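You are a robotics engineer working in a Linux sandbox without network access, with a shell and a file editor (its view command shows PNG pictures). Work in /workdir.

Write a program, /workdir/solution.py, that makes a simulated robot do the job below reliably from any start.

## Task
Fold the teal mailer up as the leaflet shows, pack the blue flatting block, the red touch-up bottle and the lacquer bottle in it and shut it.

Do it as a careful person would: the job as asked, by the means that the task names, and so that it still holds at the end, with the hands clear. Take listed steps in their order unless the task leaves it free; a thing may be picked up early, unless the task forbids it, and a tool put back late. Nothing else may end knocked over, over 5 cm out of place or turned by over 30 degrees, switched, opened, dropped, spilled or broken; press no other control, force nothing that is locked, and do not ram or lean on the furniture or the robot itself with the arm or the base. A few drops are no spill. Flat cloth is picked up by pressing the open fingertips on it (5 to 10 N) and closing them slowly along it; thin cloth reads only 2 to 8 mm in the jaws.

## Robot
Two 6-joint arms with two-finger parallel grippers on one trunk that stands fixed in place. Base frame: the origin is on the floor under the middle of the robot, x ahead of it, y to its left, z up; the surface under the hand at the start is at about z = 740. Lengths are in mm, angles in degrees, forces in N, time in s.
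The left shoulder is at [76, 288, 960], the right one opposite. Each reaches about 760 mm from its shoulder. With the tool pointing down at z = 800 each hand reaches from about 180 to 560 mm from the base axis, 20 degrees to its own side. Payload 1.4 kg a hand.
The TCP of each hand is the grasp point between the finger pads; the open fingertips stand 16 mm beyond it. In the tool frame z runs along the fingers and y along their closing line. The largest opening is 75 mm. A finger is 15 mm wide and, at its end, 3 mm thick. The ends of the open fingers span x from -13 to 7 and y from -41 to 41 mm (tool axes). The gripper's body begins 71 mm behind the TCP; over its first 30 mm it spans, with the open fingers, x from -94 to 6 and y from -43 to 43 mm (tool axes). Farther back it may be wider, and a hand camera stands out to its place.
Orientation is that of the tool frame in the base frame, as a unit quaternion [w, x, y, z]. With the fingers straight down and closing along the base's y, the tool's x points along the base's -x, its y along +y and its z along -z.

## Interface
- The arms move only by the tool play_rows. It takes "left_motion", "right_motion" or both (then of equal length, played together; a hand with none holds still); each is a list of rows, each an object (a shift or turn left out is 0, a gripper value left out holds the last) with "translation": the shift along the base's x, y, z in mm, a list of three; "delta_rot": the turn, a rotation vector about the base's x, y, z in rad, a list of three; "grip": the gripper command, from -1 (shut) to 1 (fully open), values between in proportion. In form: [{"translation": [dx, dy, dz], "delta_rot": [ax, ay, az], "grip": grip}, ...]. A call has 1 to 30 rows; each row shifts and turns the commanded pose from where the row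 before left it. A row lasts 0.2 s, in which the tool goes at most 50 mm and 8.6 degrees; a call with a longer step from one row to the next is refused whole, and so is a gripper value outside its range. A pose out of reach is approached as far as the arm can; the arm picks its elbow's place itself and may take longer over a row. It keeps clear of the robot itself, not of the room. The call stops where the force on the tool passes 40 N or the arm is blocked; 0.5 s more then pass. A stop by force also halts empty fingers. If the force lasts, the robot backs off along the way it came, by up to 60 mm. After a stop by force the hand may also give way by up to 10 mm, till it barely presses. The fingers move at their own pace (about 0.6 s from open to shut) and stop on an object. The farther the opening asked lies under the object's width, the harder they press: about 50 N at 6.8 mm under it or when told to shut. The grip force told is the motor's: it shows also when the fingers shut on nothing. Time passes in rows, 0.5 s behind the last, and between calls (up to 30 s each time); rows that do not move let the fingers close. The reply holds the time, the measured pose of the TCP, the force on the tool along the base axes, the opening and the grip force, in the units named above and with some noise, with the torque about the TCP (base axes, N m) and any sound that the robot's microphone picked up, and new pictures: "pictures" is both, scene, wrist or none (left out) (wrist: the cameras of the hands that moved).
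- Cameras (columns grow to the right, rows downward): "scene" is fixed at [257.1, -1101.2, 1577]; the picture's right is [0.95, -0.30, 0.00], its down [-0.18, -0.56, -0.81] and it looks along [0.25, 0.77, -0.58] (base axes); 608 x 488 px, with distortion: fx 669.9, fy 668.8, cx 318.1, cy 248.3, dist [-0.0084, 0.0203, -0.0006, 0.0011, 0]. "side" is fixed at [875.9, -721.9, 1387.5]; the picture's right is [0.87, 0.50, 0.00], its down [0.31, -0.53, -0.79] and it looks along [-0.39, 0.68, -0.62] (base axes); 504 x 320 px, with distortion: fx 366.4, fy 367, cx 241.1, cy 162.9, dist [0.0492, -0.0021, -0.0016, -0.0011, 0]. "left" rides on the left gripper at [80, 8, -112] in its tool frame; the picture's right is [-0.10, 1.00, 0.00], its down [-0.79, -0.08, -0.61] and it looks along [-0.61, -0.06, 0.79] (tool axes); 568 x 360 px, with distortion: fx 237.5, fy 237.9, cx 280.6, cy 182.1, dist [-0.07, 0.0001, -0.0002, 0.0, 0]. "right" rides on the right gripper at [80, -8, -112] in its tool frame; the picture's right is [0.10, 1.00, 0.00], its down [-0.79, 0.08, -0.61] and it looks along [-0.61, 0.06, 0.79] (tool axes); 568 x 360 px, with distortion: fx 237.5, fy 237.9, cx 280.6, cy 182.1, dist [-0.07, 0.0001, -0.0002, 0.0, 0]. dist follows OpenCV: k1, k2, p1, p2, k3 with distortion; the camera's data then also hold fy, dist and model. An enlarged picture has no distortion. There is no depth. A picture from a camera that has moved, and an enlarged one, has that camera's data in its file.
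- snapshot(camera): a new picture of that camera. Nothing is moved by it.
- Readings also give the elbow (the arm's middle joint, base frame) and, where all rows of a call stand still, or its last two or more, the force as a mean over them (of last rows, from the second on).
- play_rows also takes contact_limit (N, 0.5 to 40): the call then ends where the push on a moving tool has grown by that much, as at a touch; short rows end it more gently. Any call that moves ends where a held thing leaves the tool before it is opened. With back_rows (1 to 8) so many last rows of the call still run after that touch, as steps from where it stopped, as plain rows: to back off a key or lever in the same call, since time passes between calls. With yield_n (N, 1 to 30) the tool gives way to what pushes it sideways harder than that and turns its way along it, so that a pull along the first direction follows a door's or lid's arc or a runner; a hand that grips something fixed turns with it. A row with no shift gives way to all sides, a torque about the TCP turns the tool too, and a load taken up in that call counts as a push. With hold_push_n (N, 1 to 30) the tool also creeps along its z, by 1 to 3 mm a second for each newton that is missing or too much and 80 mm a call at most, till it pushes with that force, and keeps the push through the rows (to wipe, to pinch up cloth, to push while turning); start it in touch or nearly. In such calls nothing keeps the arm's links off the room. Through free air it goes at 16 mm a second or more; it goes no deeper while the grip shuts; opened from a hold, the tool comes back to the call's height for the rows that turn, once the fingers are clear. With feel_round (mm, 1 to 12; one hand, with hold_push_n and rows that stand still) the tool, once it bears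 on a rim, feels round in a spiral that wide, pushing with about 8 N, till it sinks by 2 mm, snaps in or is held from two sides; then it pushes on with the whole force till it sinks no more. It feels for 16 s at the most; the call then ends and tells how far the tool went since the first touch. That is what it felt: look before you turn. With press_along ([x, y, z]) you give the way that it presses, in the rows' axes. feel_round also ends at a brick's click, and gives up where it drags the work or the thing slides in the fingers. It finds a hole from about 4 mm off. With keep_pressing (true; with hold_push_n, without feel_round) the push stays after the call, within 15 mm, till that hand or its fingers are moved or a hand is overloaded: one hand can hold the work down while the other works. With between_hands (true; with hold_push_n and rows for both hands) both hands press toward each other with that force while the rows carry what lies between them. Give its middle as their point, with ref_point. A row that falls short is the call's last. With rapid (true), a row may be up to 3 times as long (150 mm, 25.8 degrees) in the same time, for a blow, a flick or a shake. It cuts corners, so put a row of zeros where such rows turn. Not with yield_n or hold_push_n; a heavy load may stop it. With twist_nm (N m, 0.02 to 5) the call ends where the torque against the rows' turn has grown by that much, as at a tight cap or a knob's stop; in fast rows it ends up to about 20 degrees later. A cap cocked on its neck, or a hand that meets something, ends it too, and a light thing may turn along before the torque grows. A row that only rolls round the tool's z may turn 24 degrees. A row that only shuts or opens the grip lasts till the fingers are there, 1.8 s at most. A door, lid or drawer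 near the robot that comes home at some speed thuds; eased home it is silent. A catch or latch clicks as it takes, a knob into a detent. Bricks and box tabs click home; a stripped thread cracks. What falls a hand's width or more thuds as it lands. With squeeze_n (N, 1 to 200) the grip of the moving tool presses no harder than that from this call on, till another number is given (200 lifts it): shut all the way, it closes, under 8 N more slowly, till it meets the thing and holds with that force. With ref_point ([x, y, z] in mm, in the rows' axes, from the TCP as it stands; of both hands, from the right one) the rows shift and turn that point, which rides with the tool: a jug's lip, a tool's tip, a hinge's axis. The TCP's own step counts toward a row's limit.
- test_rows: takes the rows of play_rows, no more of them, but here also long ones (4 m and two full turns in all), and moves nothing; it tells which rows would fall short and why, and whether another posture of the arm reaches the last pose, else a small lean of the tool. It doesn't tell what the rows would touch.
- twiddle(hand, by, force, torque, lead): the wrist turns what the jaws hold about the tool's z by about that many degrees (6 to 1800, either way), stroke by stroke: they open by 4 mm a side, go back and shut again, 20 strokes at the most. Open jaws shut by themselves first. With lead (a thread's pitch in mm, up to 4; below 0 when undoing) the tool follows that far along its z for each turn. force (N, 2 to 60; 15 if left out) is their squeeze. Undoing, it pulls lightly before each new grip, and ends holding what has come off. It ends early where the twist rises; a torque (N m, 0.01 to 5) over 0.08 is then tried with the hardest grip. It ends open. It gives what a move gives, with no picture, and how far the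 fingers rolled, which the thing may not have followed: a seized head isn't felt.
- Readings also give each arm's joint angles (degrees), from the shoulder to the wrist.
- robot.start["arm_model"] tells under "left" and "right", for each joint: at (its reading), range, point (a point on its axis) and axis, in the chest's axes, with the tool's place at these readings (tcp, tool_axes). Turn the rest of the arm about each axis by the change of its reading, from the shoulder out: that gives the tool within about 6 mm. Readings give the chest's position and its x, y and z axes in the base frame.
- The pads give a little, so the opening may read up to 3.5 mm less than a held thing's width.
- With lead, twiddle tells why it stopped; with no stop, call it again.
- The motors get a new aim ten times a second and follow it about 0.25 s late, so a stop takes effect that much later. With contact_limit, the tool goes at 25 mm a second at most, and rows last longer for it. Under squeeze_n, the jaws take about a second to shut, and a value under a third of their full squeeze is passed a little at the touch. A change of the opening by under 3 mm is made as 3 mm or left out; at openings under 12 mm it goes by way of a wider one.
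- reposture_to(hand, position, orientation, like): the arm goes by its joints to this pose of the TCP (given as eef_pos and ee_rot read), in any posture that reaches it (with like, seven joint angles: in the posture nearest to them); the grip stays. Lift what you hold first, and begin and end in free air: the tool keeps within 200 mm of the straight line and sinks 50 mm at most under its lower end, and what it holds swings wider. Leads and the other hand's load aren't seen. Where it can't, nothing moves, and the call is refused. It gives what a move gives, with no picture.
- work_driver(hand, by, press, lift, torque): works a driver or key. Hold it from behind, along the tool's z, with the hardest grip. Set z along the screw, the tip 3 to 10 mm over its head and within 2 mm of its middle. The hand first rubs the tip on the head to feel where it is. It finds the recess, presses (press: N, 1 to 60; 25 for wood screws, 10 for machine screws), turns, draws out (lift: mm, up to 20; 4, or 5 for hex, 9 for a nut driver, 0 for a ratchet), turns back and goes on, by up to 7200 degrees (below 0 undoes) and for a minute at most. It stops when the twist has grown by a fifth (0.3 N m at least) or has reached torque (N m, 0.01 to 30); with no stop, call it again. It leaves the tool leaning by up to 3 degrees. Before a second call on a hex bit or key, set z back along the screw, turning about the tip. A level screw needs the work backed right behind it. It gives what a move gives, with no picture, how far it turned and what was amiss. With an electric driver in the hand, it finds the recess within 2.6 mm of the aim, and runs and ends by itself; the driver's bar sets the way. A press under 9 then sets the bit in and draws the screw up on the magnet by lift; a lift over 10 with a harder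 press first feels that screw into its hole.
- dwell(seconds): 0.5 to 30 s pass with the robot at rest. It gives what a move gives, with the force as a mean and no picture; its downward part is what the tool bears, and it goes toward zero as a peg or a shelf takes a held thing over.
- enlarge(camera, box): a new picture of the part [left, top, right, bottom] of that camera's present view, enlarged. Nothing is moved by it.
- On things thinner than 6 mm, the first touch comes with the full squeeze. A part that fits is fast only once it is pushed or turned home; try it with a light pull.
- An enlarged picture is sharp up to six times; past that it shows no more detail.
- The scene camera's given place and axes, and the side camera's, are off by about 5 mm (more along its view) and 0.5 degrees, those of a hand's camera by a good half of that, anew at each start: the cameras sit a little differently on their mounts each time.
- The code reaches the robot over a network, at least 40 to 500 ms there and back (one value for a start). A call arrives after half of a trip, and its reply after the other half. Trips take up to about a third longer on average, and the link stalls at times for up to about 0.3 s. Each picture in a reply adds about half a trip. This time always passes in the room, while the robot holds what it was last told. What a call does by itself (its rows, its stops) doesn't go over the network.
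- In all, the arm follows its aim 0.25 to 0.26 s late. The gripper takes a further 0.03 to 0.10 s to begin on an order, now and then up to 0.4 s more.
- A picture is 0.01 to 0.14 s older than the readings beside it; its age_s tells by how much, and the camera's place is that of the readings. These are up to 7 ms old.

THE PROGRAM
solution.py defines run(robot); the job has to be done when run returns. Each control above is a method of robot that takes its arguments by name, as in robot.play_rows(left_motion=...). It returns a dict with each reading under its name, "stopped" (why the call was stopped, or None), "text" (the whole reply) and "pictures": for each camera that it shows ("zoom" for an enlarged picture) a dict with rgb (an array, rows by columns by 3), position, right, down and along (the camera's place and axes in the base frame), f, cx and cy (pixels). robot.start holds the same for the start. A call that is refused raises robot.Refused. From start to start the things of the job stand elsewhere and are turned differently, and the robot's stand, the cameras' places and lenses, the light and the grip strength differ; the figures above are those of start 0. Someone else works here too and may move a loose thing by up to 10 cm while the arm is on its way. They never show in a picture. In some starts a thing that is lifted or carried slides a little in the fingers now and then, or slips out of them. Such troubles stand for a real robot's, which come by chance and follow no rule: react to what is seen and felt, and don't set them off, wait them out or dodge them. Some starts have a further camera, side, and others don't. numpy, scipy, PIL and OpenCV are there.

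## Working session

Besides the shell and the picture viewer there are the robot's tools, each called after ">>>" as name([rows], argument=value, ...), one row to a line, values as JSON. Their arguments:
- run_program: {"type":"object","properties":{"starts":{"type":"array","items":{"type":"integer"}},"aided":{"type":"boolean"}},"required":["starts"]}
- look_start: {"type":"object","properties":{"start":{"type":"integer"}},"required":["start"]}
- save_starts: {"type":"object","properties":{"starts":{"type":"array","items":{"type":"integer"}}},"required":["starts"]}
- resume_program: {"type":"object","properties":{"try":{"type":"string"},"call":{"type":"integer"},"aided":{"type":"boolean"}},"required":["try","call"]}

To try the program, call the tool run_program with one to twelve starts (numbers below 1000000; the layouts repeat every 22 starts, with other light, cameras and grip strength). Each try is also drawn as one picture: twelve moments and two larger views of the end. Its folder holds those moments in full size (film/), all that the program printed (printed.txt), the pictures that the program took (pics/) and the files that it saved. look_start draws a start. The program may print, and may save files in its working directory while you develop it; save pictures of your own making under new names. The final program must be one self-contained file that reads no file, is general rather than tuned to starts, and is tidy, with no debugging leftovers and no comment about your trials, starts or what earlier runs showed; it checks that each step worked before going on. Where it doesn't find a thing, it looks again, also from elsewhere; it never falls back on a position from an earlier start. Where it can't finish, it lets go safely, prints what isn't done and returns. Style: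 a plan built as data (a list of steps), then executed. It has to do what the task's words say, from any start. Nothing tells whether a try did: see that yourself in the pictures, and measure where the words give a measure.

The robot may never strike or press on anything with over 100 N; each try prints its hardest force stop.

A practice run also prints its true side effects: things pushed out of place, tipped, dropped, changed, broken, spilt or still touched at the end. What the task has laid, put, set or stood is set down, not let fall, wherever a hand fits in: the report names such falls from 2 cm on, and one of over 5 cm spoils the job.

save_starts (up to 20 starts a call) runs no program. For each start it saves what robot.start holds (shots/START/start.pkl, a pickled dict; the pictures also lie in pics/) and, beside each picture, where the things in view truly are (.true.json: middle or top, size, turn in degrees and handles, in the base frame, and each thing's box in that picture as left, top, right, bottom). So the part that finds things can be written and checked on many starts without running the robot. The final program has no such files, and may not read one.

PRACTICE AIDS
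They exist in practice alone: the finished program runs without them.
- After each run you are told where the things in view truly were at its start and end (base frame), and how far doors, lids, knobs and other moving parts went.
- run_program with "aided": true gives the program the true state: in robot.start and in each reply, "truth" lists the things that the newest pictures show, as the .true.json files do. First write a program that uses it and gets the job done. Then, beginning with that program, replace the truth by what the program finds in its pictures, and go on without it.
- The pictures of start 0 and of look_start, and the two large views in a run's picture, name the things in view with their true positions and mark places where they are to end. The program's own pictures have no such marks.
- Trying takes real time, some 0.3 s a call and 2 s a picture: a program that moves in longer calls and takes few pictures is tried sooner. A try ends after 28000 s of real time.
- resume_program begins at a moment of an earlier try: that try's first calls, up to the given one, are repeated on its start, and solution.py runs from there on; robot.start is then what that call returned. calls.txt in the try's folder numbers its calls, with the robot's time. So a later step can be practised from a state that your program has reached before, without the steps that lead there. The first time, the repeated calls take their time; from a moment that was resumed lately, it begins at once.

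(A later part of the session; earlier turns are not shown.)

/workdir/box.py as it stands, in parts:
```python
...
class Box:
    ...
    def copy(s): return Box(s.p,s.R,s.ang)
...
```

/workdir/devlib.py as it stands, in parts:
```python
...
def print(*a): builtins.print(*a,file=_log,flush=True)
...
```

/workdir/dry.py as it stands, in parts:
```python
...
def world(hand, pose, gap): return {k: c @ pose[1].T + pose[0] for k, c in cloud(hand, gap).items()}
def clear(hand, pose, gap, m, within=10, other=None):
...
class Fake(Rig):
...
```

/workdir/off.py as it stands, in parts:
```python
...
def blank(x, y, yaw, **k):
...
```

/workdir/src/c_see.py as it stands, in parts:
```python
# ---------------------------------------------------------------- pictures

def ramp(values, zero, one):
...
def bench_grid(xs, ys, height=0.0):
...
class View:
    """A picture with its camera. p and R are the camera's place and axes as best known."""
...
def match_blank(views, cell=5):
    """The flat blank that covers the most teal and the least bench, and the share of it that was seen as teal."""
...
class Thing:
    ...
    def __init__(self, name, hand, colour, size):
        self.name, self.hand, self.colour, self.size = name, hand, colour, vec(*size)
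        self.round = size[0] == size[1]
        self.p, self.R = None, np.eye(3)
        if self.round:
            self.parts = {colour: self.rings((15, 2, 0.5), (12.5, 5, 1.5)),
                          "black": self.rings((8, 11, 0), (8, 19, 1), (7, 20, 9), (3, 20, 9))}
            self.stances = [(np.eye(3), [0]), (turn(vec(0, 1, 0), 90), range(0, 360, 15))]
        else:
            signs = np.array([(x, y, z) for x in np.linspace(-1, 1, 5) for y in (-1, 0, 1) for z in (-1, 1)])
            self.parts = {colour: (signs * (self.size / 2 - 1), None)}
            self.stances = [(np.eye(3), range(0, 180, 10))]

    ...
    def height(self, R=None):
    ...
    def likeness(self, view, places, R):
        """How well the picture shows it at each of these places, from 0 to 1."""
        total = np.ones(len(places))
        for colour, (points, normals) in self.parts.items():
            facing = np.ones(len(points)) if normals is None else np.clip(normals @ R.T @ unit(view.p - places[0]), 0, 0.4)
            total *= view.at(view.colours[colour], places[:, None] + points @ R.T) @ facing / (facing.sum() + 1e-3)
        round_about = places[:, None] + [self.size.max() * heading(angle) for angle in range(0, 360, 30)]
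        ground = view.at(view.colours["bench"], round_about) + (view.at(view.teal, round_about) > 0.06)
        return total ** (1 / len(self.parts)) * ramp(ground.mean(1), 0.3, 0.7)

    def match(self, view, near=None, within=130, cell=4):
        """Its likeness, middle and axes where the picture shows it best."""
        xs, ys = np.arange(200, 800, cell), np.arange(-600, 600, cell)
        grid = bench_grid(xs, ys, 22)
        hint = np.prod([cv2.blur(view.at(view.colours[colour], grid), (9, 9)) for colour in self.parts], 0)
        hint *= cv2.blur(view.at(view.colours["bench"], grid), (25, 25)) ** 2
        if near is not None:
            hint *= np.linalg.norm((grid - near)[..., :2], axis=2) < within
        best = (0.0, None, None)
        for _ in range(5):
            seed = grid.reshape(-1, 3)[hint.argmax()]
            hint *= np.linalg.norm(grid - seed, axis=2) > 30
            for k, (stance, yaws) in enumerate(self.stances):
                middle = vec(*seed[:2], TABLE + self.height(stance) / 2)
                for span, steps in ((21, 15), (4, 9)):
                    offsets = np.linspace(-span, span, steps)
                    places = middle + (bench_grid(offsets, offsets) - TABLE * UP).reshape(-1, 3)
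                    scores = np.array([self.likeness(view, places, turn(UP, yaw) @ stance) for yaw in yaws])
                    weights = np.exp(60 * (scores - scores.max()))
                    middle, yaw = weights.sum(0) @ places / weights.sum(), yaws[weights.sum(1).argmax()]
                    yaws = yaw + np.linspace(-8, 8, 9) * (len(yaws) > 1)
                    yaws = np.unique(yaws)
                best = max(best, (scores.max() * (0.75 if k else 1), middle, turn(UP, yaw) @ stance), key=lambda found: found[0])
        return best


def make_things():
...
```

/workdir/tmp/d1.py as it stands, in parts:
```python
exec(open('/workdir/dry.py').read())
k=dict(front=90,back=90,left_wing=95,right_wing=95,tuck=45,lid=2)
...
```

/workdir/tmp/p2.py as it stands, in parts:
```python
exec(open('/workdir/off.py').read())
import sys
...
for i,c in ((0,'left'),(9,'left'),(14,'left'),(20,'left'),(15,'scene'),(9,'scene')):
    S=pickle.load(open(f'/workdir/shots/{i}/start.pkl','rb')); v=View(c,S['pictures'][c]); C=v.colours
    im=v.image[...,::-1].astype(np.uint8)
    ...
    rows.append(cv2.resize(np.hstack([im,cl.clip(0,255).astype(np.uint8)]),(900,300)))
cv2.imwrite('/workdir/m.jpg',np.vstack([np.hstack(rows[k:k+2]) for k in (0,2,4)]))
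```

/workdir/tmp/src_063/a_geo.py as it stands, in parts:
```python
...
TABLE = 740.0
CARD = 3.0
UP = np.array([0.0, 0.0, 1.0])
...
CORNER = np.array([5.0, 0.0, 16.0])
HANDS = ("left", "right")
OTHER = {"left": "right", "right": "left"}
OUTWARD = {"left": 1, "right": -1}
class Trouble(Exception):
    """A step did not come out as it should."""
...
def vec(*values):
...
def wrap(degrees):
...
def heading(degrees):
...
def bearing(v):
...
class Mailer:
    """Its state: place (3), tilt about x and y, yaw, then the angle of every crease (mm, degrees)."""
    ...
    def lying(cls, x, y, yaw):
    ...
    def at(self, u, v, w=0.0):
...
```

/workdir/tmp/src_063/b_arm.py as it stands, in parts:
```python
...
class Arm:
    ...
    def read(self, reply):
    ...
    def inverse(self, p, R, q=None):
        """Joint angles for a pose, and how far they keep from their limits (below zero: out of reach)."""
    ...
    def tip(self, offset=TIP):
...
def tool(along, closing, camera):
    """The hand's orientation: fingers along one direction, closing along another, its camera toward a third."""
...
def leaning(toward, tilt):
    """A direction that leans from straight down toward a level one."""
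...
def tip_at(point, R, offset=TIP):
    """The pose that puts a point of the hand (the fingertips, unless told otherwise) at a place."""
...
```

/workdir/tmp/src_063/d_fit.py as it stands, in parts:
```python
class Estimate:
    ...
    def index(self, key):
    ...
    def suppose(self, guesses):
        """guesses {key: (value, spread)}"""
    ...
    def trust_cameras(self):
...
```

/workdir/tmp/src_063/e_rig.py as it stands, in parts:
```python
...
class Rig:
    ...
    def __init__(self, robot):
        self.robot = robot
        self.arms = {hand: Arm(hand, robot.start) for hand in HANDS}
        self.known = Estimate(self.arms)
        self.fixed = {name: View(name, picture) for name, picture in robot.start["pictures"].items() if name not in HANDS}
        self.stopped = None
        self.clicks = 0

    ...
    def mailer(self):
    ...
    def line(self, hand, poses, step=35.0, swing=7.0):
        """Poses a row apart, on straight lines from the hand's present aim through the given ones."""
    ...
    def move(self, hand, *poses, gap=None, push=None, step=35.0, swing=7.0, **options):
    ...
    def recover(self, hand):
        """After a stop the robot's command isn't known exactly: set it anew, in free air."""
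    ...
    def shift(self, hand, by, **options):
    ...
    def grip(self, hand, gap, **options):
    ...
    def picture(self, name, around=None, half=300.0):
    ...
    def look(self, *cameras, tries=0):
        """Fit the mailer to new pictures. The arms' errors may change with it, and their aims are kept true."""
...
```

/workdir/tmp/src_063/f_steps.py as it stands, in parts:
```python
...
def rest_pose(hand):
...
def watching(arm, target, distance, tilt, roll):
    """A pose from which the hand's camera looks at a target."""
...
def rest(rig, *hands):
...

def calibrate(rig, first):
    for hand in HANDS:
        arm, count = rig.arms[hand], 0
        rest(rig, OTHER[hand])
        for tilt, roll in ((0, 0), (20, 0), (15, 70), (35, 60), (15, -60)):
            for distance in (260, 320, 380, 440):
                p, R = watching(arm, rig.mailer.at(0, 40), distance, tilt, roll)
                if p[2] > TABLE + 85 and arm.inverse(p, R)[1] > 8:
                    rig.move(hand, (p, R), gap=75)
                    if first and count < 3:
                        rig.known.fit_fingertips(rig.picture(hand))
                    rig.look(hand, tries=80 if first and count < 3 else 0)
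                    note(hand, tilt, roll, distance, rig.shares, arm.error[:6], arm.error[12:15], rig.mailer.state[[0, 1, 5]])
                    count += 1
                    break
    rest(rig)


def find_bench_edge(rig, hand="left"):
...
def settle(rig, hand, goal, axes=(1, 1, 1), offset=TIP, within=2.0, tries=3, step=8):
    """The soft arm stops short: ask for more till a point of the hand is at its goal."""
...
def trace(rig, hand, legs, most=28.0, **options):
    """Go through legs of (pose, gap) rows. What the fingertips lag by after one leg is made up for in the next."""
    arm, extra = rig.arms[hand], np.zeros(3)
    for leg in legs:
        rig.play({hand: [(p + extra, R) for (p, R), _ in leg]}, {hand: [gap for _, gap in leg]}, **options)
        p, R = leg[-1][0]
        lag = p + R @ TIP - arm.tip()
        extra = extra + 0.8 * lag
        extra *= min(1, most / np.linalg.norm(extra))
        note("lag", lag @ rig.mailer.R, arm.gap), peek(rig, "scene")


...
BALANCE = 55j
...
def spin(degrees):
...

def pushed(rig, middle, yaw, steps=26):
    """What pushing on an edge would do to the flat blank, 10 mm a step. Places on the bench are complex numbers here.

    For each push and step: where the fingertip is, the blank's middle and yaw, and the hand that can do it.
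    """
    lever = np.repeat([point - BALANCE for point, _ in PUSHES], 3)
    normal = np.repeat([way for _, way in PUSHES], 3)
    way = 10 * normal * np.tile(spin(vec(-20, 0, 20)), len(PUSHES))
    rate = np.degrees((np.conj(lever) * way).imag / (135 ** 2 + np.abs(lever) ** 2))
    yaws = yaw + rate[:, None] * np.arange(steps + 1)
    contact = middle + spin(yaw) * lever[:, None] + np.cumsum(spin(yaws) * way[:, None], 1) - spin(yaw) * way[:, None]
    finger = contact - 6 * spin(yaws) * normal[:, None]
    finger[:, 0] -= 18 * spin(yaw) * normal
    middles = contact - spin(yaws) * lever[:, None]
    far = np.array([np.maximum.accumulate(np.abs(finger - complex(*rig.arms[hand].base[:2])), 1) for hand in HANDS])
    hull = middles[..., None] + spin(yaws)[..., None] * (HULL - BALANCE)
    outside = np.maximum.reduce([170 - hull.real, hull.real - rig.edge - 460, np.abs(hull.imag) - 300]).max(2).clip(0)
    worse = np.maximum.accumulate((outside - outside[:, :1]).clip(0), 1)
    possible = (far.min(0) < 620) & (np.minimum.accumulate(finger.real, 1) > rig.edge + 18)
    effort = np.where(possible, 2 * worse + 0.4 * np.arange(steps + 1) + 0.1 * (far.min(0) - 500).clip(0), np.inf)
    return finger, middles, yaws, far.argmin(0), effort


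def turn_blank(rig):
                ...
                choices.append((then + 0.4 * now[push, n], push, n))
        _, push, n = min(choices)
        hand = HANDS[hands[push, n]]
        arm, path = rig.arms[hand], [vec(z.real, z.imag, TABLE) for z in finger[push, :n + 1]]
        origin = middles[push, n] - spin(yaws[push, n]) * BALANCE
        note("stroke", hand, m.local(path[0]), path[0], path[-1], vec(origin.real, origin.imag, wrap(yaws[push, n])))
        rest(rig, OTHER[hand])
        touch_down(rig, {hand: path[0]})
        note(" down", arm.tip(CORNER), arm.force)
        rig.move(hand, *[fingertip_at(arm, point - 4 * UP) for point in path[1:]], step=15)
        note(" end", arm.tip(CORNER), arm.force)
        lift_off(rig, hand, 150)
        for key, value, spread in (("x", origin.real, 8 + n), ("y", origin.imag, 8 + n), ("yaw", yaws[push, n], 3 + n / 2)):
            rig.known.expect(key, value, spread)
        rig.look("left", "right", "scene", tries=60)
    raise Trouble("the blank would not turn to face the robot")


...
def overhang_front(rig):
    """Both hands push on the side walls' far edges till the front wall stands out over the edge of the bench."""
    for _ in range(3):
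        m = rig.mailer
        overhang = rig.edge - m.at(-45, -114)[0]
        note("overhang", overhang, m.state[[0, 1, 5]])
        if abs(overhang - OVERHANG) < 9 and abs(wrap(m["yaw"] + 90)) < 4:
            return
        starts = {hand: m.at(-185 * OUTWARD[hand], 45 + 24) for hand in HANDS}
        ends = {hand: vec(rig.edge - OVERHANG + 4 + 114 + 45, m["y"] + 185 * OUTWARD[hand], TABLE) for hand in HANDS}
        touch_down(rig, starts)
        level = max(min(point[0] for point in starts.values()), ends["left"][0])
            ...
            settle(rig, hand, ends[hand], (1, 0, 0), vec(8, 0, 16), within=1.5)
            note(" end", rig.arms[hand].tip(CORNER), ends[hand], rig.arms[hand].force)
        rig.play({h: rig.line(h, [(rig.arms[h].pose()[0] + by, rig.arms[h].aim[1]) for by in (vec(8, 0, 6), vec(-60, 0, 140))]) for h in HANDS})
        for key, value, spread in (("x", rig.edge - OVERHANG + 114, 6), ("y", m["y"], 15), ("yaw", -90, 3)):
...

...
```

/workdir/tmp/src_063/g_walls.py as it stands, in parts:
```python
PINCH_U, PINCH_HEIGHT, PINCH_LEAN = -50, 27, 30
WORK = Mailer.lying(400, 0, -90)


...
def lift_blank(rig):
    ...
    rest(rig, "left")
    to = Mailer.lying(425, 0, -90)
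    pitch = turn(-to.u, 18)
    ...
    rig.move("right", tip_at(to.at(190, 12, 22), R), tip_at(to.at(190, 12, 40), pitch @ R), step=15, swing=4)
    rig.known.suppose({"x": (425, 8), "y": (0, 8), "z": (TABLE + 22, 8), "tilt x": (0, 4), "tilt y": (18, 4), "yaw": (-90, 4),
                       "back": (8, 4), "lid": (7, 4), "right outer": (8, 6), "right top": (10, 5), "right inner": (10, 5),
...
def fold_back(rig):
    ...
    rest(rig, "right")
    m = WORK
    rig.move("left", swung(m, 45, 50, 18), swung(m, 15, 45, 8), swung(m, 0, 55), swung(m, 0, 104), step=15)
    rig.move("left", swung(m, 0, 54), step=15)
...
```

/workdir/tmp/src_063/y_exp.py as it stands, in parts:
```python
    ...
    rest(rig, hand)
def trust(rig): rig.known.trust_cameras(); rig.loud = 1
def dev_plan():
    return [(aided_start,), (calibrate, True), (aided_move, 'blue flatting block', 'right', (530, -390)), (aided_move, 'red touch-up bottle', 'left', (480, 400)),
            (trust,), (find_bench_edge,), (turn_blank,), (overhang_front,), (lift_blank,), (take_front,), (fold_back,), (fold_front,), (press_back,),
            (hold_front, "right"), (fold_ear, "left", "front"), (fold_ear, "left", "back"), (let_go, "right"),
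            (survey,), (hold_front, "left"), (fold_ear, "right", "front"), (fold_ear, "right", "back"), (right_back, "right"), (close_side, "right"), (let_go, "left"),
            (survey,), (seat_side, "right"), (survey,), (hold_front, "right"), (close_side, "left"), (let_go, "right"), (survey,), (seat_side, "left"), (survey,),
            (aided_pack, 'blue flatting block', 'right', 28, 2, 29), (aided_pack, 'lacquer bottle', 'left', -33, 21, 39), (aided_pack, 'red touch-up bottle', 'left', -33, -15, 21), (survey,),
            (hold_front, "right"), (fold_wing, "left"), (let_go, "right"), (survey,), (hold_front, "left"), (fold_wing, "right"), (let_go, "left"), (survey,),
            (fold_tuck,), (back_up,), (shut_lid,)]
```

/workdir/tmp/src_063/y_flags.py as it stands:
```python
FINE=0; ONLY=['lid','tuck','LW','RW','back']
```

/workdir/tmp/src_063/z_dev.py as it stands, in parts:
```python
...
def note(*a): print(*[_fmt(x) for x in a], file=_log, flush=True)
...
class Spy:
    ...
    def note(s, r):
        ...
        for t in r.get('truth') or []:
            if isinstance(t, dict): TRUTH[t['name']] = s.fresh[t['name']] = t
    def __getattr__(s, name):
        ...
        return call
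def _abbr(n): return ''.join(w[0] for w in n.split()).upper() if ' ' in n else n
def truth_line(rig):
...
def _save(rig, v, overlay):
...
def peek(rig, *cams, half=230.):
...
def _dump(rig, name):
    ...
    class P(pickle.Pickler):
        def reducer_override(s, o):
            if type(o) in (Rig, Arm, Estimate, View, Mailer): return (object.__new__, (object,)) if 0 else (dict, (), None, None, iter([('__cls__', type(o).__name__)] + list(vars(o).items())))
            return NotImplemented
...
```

```bash
cd /workdir && python - <<'E'
s=open('src/g_walls.py').read()
s=s.replace('WORK = Mailer.lying(400, 0, -90)\n','')
s=s.replace('''    to = Mailer.lying(425, 0, -90)''','''    to = Mailer.lying(min(425, rig.edge + 175), 0, -90)''').replace('{"x": (425, 8)','{"x": (to["x"], 8)')
s=s.replace('    m = WORK\n','    m = Mailer.lying(max(400, rig.edge + 82), 0, -90)\n')
open('src/g_walls.py','w').write(s)
E
cat > tmp/zone.py <<'E'
exec(open('/workdir/dry.py').read())
LOW={}
class Z(Fake):
    def set(s,h,pose,gap=None):
        mg=Fake.set(s,h,pose,gap)
        if hasattr(s,'tag'):
            P=np.vstack(list(world(h,pose,s.arms[h].gap).values())); P=P[P[:,2]<TABLE+52]
            if len(P): LOW.setdefault(s.tag,[]).append(P[::3,:2])
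            s.worst[s.tag]=min(s.worst.get(s.tag,99),mg)
        return mg
    def play(s,*a,**k):
        Fake.play(s,*a,**k); s.clicks=getattr(s,'clicks',0)+1; return True
def pinch(rig,hand,closing=(),what=''): rig.play({hand: rig.line(hand, closing, 6) + [closing[-1] if closing else rig.arms[hand].aim]}, {hand: 0})
ims=[]
for e in (200,250,295,345):
    LOW.clear()
    rig=Z(blank(e+150,0,-90)); rig.quiet=True; rig.edge=e; rig.worst={}; rig.clicks=0
    def do(f,*a):
        rig.tag=f.__name__+''.join(x[0] for x in a)
        try: f(rig,*a)
        except Trouble as t: print(t)
    do(overhang_front); do(lift_blank); do(take_front); do(fold_back); do(fold_front); do(press_back)
    for st in [(hold_front, "right"), (fold_ear, "left", "front"), (fold_ear, "left", "back"), (let_go, "right"),
            (survey,), (hold_front, "left"), (fold_ear, "right", "front"), (fold_ear, "right", "back"), (right_back, "right"), (close_side, "right"), (let_go, "left"),
            (survey,), (seat_side, "right"), (survey,), (hold_front, "right"), (close_side, "left"), (let_go, "right"), (survey,), (seat_side, "left"), (survey,),
            (hold_front, "right"), (fold_wing, "left"), (let_go, "right"), (survey,), (hold_front, "left"), (fold_wing, "right"), (let_go, "left"), (survey,),
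            (fold_tuck,), (back_up,), (shut_lid,)]: do(*st)
    print(e,{k:round(v) for k,v in rig.worst.items() if v<10})
    im=np.full((700,1200,3),255,np.uint8)
    for y in range(-600,601,100): cv2.line(im,(600-y,0),(600-y,700),(220,220,220))
    for x in range(100,800,100): cv2.line(im,(0,800-x),(1200,800-x),(220,220,220)); cv2.putText(im,str(x),(0,800-x),0,0.7,(0,0,0))
    for k,(tag,L) in enumerate(LOW.items()):
        P=np.vstack(L); c=[int(v) for v in np.random.default_rng(k).integers(0,220,3)]
        im[(800-P[:,0]).astype(int).clip(0,699),(600-P[:,1]).astype(int).clip(0,1199)]=c
    cv2.line(im,(0,800-e),(1200,800-e),(0,0,255)); ims.append(cv2.resize(cv2.erode(im,np.ones((2,2))),None,fx=.55,fy=.55,interpolation=cv2.INTER_AREA))
cv2.imwrite('/workdir/m.jpg',np.vstack([np.hstack(ims[:2]),np.hstack(ims[2:])]))
E
python tmp/zone.py
```

```text
200 {'lift_blank': 7, 'take_front': 3, 'fold_back': 9, 'fold_tuck': 9, 'shut_lid': 10}
250 {'take_front': 6, 'fold_back': 9, 'fold_tuck': 9, 'shut_lid': 10}
295 {'take_front': 6, 'fold_back': 9, 'fold_tuck': 9, 'shut_lid': 10}
345 {'take_front': 6, 'fold_back': 9, 'shut_lid': -90}<string>:918: RuntimeWarning: divide by zero encountered in scalar divide
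```

View /workdir/m.jpg

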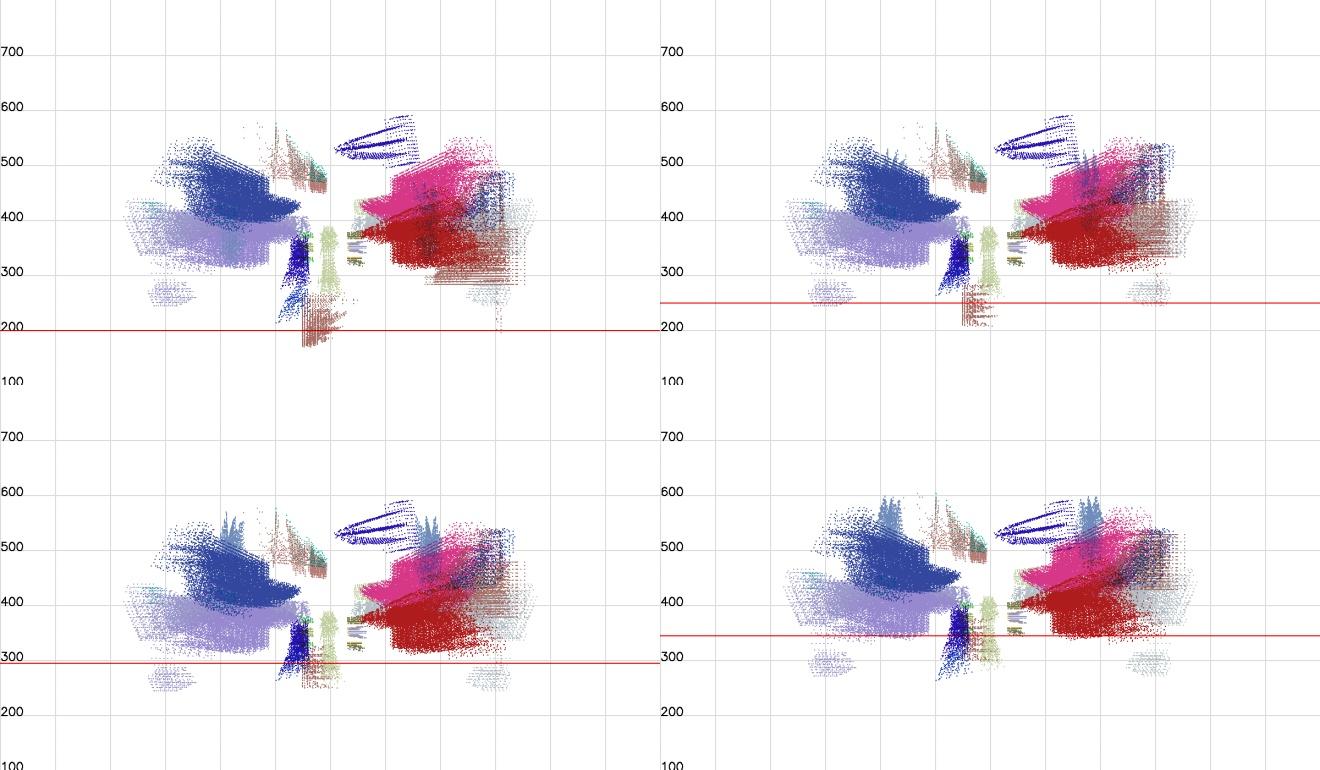

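```bash
cd /workdir && sed -i 's/P\[:,2\]<TABLE+52/P[:,2]<TABLE+30/' tmp/zone.py && python tmp/zone.py >/dev/null 2>&1; cp m.jpg tmp/z.jpg; cat > tmp/p3.py <<'E'
exec(open('/workdir/off.py').read())
tiles=[]
xs,ys=np.arange(900,150,-5),np.arange(700,-750,-5)
for i in range(22):
    S=pickle.load(open(f'/workdir/shots/{i}/start.pkl','rb'))
    g=bench_grid(xs,ys).transpose(1,0,2).copy(); out=np.zeros(g.shape,np.float32)
    for c in ('right','side','scene'):
        if c not in S['pictures']: continue
        v=View(c,S['pictures'][c]); b=v.at(v.colours['bench'],g); im=v.at(v.image,g)
        out=np.where(((b>0.5)|(out.sum(2)==0))[...,None]&(im.sum(2,keepdims=True)>0),im*(0.5+0.7*b[...,None]),out) if c!='scene' else np.where((b>0.5)[...,None],im*1.2,out)
    im=out[...,::-1].clip(0,255).astype(np.uint8).copy()
    for y in (-400,-500,0,400): cv2.line(im,((700-y)//5,0),((700-y)//5,150),(0,0,255) if y==-400 else (255,255,255))
    cv2.line(im,(0,60),(290,60),(255,255,0)); cv2.putText(im,str(i),(2,14),0,0.5,(0,255,255)); tiles.append(im)
tiles+=[tiles[0]*0]*3
a=np.vstack([np.hstack(tiles[k:k+5]) for k in range(0,25,5)]); z=cv2.imread('/workdir/tmp/z.jpg')[:385]; z=np.pad(z,((0,0),(0,a.shape[1]-z.shape[1]),(0,0)))
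cv2.imwrite('/workdir/m.jpg',np.vstack([a,z[80:]]))
E
python tmp/p3.py
```

```text
(no output)
```

View /workdir/m.jpg

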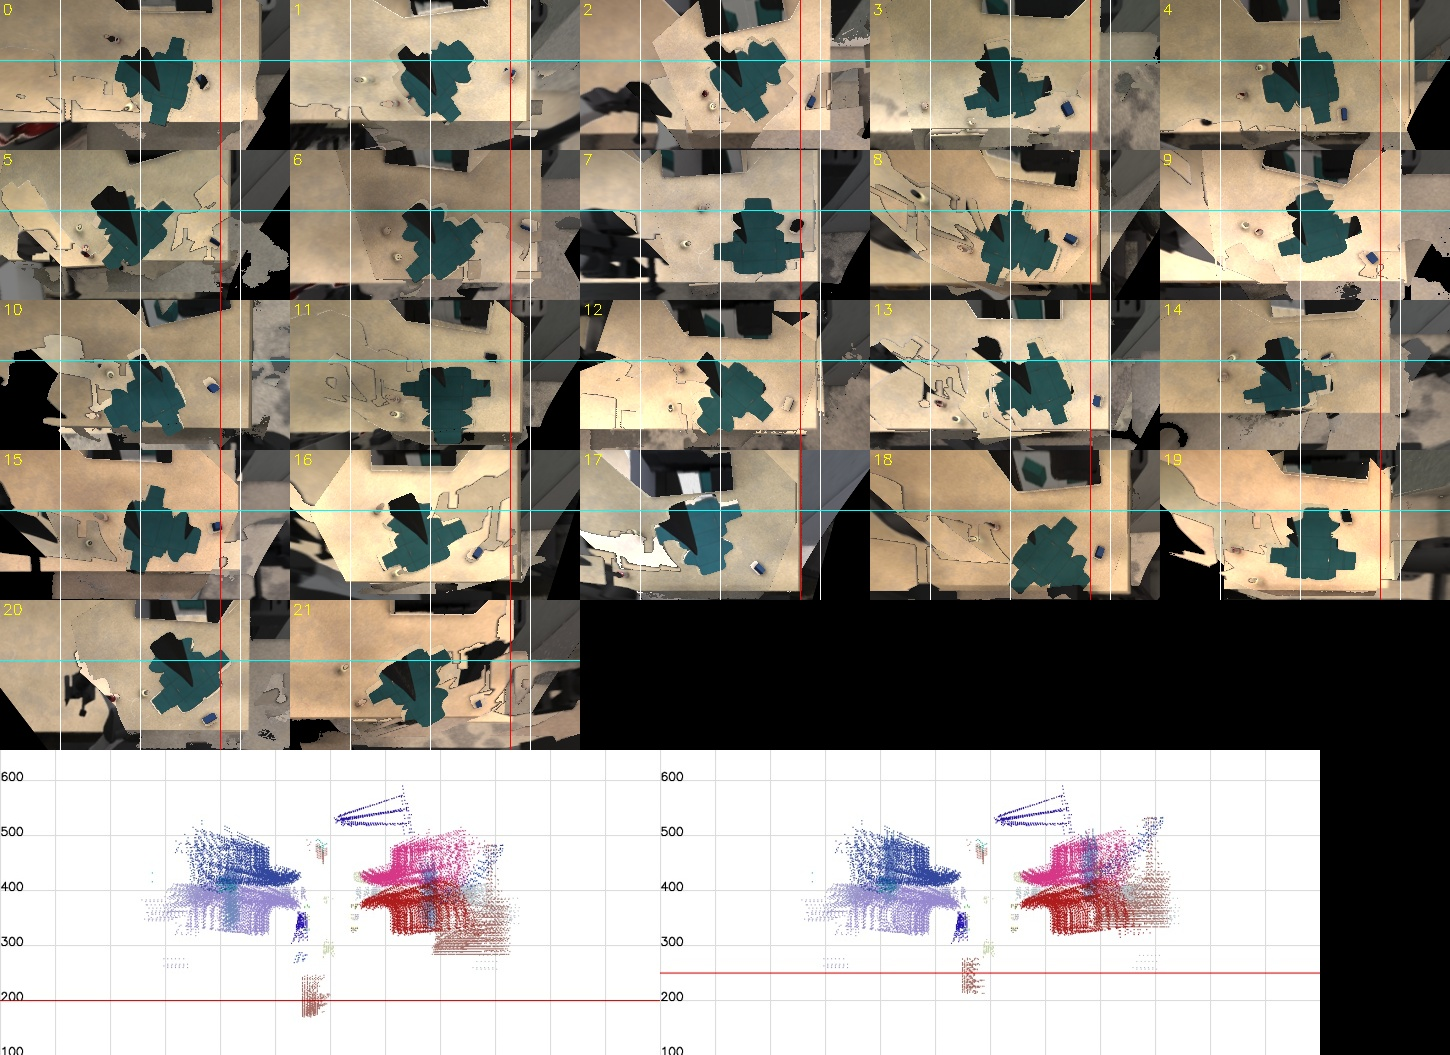

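```bash
cd /workdir && cat > src/j_things.py <<'E'


# ---------------------------------------------------------------- the things to pack
LOOKOUTS = [(470, 300), (520, 110), (400, 450), (640, 300), (330, 170), (480, -60)]
WAITING_PLACES = {"left": [(x, y) for x in range(330, 571, 40) for y in (440, 490, 540)],
                  "right": [(590, -335), (600, -350), (585, -320)]}
SLOTS = {"block": (31, 2, 29), "rear": (-36, 22, 39), "front": (-26, -14, 21)}
SEEN = 0.42


def look_out(rig, hand, x, y):
    """A picture of the bench round a point on the hand's own side, from high up."""
    arm, point = rig.arms[hand], vec(x, y * OUTWARD[hand], TABLE)
    poses = [watching(arm, point, distance, tilt, 0) for tilt in (0, 12) for distance in (400, 450, 350)]
    rig.move(hand, next((pose for pose in poses if arm.inverse(*pose)[1] > 8), rest_pose(hand)), gap=75)
    return rig.picture(hand)


def spot(rig, thing, view, near=None):
    likeness, p, R = thing.match(view, near)
    note("  spot", thing.colour, view.name, likeness, p, R is not None and bearing(R[:, 0]), R is not None and R[2, 2] > 0.9, truth_of(thing.name))
    if likeness > SEEN:
        thing.p, thing.R = p, R
    return likeness > SEEN


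def find_things(rig, *things):
    """Look for them from one place after another."""
    missing = list(things or rig.things)
    for hand in HANDS:
        for x, y in LOOKOUTS:
            if any(thing.hand == hand for thing in missing):
                view = look_out(rig, hand, x, y)
                missing = [thing for thing in missing if thing.hand != hand or not spot(rig, thing, view)]
        if any(thing.hand == hand for thing in things or rig.things):
            rest(rig, hand)
    if missing:
        raise Trouble(f"the {missing[0].name} is nowhere to be seen")


def holding(thing, foot, way, pitch):
    """The pose that holds a thing which stands at a point, the fingers pointing down and that way."""
    R = tool(leaning(heading(way), pitch), heading(way + 90), -heading(way))
    return tip_at(foot + 3 * heading(way) + (13 if thing.round else 9) * UP, R)


def raised(pose, height):
    return pose[0] + height * UP, pose[1]


def room(rig, thing, poses, gap):
    """How far the hand and what it holds keep from the other things."""
    balls = np.array([(0, 0, 12, thing.size.max() / 2), (80, 0, -112, 24)] + [
        (x, side * (gap / 2 + y), z, radius) for side in (-1, 1) for x, y, z, radius in ((0, 2, 8, 9), (-8, 6, -14, 15))])
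    middles = np.array([p + balls[:, :3] @ R.T for p, R in poses])
    return min([(np.linalg.norm(middles - other.p, axis=2) - balls[:, 3]).min() - 0.58 * other.size.max()
                for other in rig.things if other is not thing and not other.packed], default=99)


def best_hold(rig, thing, pitches):
    """(merit, way, pitch); a merit below zero means out of reach or no room."""
    arm, foot = rig.arms[thing.hand], vec(*thing.p[:2], TABLE)
    out = bearing(foot - arm.base)
    axis = thing.R[:, 2 if thing.round else 0]
    ways = out + np.arange(-60, 61, 20) if abs(axis[2]) > 0.9 else bearing(axis) + vec(0, 180)
    choices = []
    for pitch in pitches:
        for way in ways:
            pose = holding(thing, foot, way, pitch)
            reach = min(arm.inverse(*pose)[1], arm.inverse(*raised(pose, 70))[1]) - 5
            merit = min(reach, room(rig, thing, [pose], thing.size[1] + 26), 14)
            choices.append((merit - (merit > 5) * (abs(wrap(way - out)) + pitch) / 40, way, pitch))
    return max(choices)


def take(rig, thing, pitches):
    """Hover over a thing till it is seen to stay where it is, then grip it. Gives the pitch of the hand."""
    hand, arm, width = thing.hand, rig.arms[thing.hand], thing.size[1]
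    for _ in range(8):
        merit, way, pitch = best_hold(rig, thing, pitches)
        if merit < -4:
            raise Trouble(f"the {hand} hand cannot get at the {thing.name}")
        before, axis = thing.p, thing.R[:, 0]
        rig.move(hand, raised(holding(thing, vec(*before[:2], TABLE), way, pitch), 70), gap=width + 26, squeeze_n=200)
        rig.recover(hand)
        view = rig.picture(hand)
        keep(rig, view)
        if not spot(rig, thing, view, before):
            find_things(rig, thing)
            continue
        if np.linalg.norm(thing.p - before) > 8:
            continue
        pose = holding(thing, vec(*thing.p[:2], TABLE), best_hold(rig, thing, [pitch])[1], pitch)
        rig.move(hand, raised(pose, 50), raised(pose, 8), step=15)
        settle(rig, hand, pose[0], offset=np.zeros(3))
        rig.grip(hand, 0, squeeze_n=25)
        note("  gap", arm.gap, arm.tip())
        if width - 6 < arm.gap < width + 4:
            return pitch
        release(rig, thing, width + 26)
    raise Trouble(f"the {hand} hand kept missing the {thing.name}")


def release(rig, thing, gap, by=70 * UP):
    rig.grip(thing.hand, gap, squeeze_n=200)
    rig.shift(thing.hand, by, step=14)


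def carry(rig, thing, route, goal):
    """Take a held thing along a route and set it down. False if it slipped out on the way."""
    hand, arm = thing.hand, rig.arms[thing.hand]

    def held():
        return arm.gap > thing.size[1] - 8 and "left the tool" not in (rig.stopped or "")

    if rig.move(hand, *route, step=25) and held():
        settle(rig, hand, route[-1][0], (1, 1, 0), np.zeros(3))
        if held() and rig.move(hand, raised(goal, 8), step=10):
            settle(rig, hand, raised(goal, 4)[0], offset=np.zeros(3))
            rig.shift(hand, -6 * UP, step=3)
    if held() and np.linalg.norm(arm.pose()[0] - goal[0]) < 15:
        return True
    note("  SLIP", arm.gap, arm.tip(), rig.stopped)
    if held():
        raise Trouble(f"the {hand} hand was stopped with the {thing.name}")
    thing.p = vec(*arm.tip()[:2], thing.p[2])
    release(rig, thing, 75, max(0, TABLE + 110 - arm.tip()[2]) * UP)
    return False


def over_the_bench(rig, thing, goal):
    """A route to above a pose: just clear of the bench, or high if other things stand in between."""
    start = rig.arms[thing.hand].aim
    low = [raised(start, 12), (vec(*goal[0][:2], start[0][2] + 12), goal[1])]
    clear = room(rig, thing, rig.line(thing.hand, low, 15), thing.size[1]) > 10
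    return low if clear else [raised(pose, 45) for pose in low]


def off_the_blank(m, points):
    """How far points on the bench lie outside the flat blank."""
    u, v = np.abs(m.local(points)[..., 0]), m.local(points)[..., 1]
    return np.minimum.reduce([np.maximum(u - half, np.abs(v - middle) - depth)
                              for half, middle, depth in ((220, 0, 50), (130, 44, 158), (70, 238, 29))])


def in_the_way(rig, thing):
    x, y = thing.p[0], thing.p[1] * OUTWARD[thing.hand]
    aside = y > 420 if thing.round else y > 385 or (x > 570 and y > 305)
    pitches = [pitch for name, (*_, pitch) in SLOTS.items() if (name == "block") != thing.round]
    return not aside or min(best_hold(rig, thing, [pitch])[0] for pitch in pitches) < 3


def clear_bench(rig):
    """Move the things to where neither the blank nor the hands will pass."""
    for thing in sorted(rig.things, key=lambda thing: -abs(thing.p[1])):
        hand, arm = thing.hand, rig.arms[thing.hand]
        places = np.array([vec(x, y, TABLE) for x, y in WAITING_PLACES[hand] if x > rig.edge + 70])
        others = np.array([other.p for other in rig.things if other is not thing])
        places = places[(off_the_blank(rig.mailer, places) > 55) & (np.linalg.norm(places[:, None] - others, axis=2).min(1) > 105)]
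        for _ in range(4):
            if not len(places) or not in_the_way(rig, thing):
                break
            foot = min(places, key=lambda place: np.linalg.norm(place - thing.p) + abs(place[1]))
            pitch = take(rig, thing, (24, 36, 48, 56))
            goal = holding(thing, foot, bearing(foot - arm.base), pitch)
            start = arm.aim[1]
            if carry(rig, thing, over_the_bench(rig, thing, goal), goal):
                thing.p, thing.R = vec(*foot[:2], thing.p[2]), goal[1] @ start.T @ thing.R
                release(rig, thing, thing.size[1] + 22)
                note("  parked", thing.p)
                if not spot(rig, thing, rig.picture(hand), thing.p):
                    find_things(rig, thing)
        if np.linalg.norm(arm.aim[0] - rest_pose(hand)[0]) > 20 and thing.hand == "right":
            rest(rig, hand)
    rest(rig)


def pack(rig, index, slot):
    thing, (u, v, pitch) = rig.things[index], SLOTS[slot]
    hand = thing.hand
    for _ in range(4):
        take(rig, thing, [pitch])
        m = rig.mailer

        def at(u, v, w):
            return holding(thing, m.at(u, v, w), bearing(m.v), pitch)

        beside = -185 * OUTWARD[hand]
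        route = over_the_bench(rig, thing, at(beside, -25, 0)) + [at(beside, -25, 86), at(u, v - 22, 86), at(u, v, 72)]
        if carry(rig, thing, route, at(u, v, CARD)):
            release(rig, thing, thing.size[1] + 7, 85 * UP - 10 * m.v)
            thing.p, thing.packed = m.at(u, v, CARD + thing.height() / 2), True
            peek(rig, hand), note(truth_of(thing.name), truth_of("teal mailer"))
            rig.move(hand, at(beside, -40, 110))
            return
    raise Trouble(f"the {thing.name} kept slipping")
E
python - <<'E'
s=open('/workdir/src/c_see.py').read()
s=s.replace("self.p, self.R = None, np.eye(3)","self.p, self.R, self.packed = None, np.eye(3), False")
s=s.replace('''        ground = view.at(view.colours["bench"], round_about) + (view.at(view.teal, round_about) > 0.06)
''','''        ground = view.at(view.colours["bench"], round_about) + (view.at(view.teal, round_about) > 0.06)
        if self.colour == "cream":
            total *= ramp(view.at(view.colours["red"], places[:, None] + self.parts["cream"][0] @ R.T).mean(1), 0.15, 0.03)
''').replace("""        hint *= cv2.blur(view.at(view.colours["bench"], grid), (25, 25)) ** 2
""","""        hint *= cv2.blur(np.abs(view.at(view.label, grid)), (25, 25)) ** 2
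""").replace("""                    yaws = yaw + np.linspace(-8, 8, 9) * (len(yaws) > 1)
                    yaws = np.unique(yaws)
""","""                    yaws = yaw + np.linspace(-8, 8, 9) if len(yaws) > 1 else yaws
""")
open('/workdir/src/c_see.py','w').write(s)
s=open('/workdir/src/e_rig.py').read()
s=s.replace("        self.stopped = None\n","        self.things = make_things()\n        self.edge = None\n        self.stopped = None\n")
open('/workdir/src/e_rig.py','w').write(s)
s=open('/workdir/src/f_steps.py').read()
s=s.replace('''def calibrate(rig, first):''','''def find_blank(rig):
    """Look from the resting place, and from others if the blank is not seen well enough from there."""
    rest(rig)
    for x, y in [(None, None)] + LOOKOUTS:
        views = [rig.picture(hand) if x is None else look_out(rig, hand, x, max(y, 200)) for hand in HANDS]
        m, share = match_blank(views + [rig.picture("scene")])
        note("blank", m.state[[0, 1, 5]], share, truth_of("teal mailer"))
        if share > 0.65:
            rig.known.suppose({"x": (m["x"], 15), "y": (m["y"], 15), "z": (TABLE, 0), "yaw": (m["yaw"], 3)})
            rig.look("scene", tries=40)
            return
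    raise Trouble("the blank is nowhere to be seen")


def calibrate(rig, first=True):''')
s=s.replace('''                    note(hand, tilt, roll, distance, rig.shares, arm.error[:6], arm.error[12:15], rig.mailer.state[[0, 1, 5]])
''','''                    shares.append(rig.shares[0])
''').replace("        arm, count = rig.arms[hand], 0\n","        arm, count, shares = rig.arms[hand], 0, []\n").replace('''                    break
    rest(rig)
''','''                    break
        note(hand, shares, rig.mailer.state[[0, 1, 5]], truth_of("teal mailer"))
    rest(rig)
''')
s=s.replace('''    effort = np.where(possible, 2 * worse''','''    for thing in rig.things:
        place = complex(*thing.p[:2])
        local = (place - middles) / spin(yaws) + BALANCE
        pushed_along = (20 + thing.size[0] / 2 - off_the_blank(local.real, local.imag)).clip(0)
        worse += np.maximum.accumulate((pushed_along - pushed_along[:, :1]).clip(0), 1)
        possible &= np.minimum.accumulate(np.abs(finger - place), 1) > 60
    effort = np.where(possible, 2 * worse''').replace('''def pushed(rig''','''def off_the_blank(u, v):
    """How far points lie outside the flat blank."""
    return np.minimum.reduce([np.maximum(np.abs(u) - half, np.abs(v - middle) - depth)
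                              for half, middle, depth in ((220, 0, 50), (130, 44, 158), (70, 238, 29))])


def pushed(rig''')
s=s.replace('''        note(" down", arm.tip(CORNER), arm.force)\n''','').replace('''        note(" end", arm.tip(CORNER), arm.force)\n''','').replace('''            note(" end", rig.arms[hand].tip(CORNER), ends[hand], rig.arms[hand].force)\n''','')
s=s.replace("extra *= min(1, most / np.linalg.norm(extra))","extra *= most / max(most, np.linalg.norm(extra))").replace('''        note("lag", lag @ rig.mailer.R, arm.gap), peek(rig, "scene")\n''','''        note("lag", lag @ rig.mailer.R, arm.gap), peek(rig, "scene")\n''')
open('/workdir/src/f_steps.py','w').write(s)
s=open('/workdir/src/j_things.py').read()
i,j=s.index('def off_the_blank'),s.index('def in_the_way')
s=s[:i]+s[j:]
s=s.replace("off_the_blank(rig.mailer, places)","off_the_blank(*rig.mailer.local(places).T[:2])")
s=s.replace('''        if np.linalg.norm(arm.aim[0] - rest_pose(hand)[0]) > 20 and thing.hand == "right":
            rest(rig, hand)
''','').replace("key=lambda thing: -abs(thing.p[1]))","key=lambda thing: -thing.p[1])").replace('''            pitch = take(rig, thing, (24''','''            rest(rig, OTHER[hand])
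            pitch = take(rig, thing, (24''')
open('/workdir/src/j_things.py','w').write(s)
s=open('/workdir/src/z_dev.py').read()
s=s.replace("def _abbr(n)","""def truth_of(n):
    t = TRUTH.get(n); return 'T%s y%s t%s' % ([round(x) for x in t['centre']], t['yaw'], t['tilt']) if t else ''
def keep(rig, v):
    _save(rig, v, False); pickle.dump(dict(image=v.image.astype(np.uint8), p=v.p, R=v.R, f=v.f, c=v.centre, dist=v.dist, truth=dict(rig.robot.fresh)), open('i%03d.pkl' % rig.robot.n, 'wb'))
def _abbr(n)""")
s=s.replace("""            if isinstance(t, dict): TRUTH""","""            if isinstance(t, dict) and ('bottle' in t['name'] or 'block' in t['name']) and t['name'] in TRUTH and np.linalg.norm(np.subtract(t['centre'], TRUTH[t['name']]['centre'])) > 4: note('  ! moved', s.n, t['name'][:7], TRUTH[t['name']]['centre'], t['centre'], t['tilt'])
            if isinstance(t, dict): TRUTH""")
s=s.replace("(Rig, Arm, Estimate, View, Mailer)","(Rig, Arm, Estimate, View, Mailer, Thing)")
open('/workdir/src/z_dev.py','w').write(s)
open('/workdir/src/y_exp.py','w').write('''def trust(rig): rig.known.trust_cameras(); rig.loud = 1
def dev_plan():
    return [(find_blank,), (calibrate,), (trust,), (find_bench_edge,), (find_things,), (clear_bench,), (turn_blank,), (clear_bench,), (overhang_front,), (lift_blank,), (take_front,), (fold_back,), (fold_front,), (press_back,),
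            (hold_front, "right"), (fold_ear, "left", "front"), (fold_ear, "left", "back"), (let_go, "right"),
            (survey,), (hold_front, "left"), (fold_ear, "right", "front"), (fold_ear, "right", "back"), (right_back, "right"), (close_side, "right"), (survey, "right"), (let_go, "left"),
            (survey,), (seat_side, "right"), (survey,), (hold_front, "right"), (close_side, "left"), (survey, "left"), (let_go, "right"), (survey,), (seat_side, "left"), (survey,),
            (rest, "left"), (pack, 0, "block"), (rest, "right"), (pack, 1, "rear"), (pack, 2, "front"), (survey,),
            (hold_front, "right"), (fold_wing, "left"), (let_go, "right"), (survey,), (hold_front, "left"), (fold_wing, "right"), (let_go, "left"), (survey,),
            (fold_tuck,), (back_up,), (shut_lid,)]
''')
open('/workdir/src/y_flags.py','w').write("FINE=0; ONLY=[]\n")
E
./mk.sh 9
```

```text
(no output)
```

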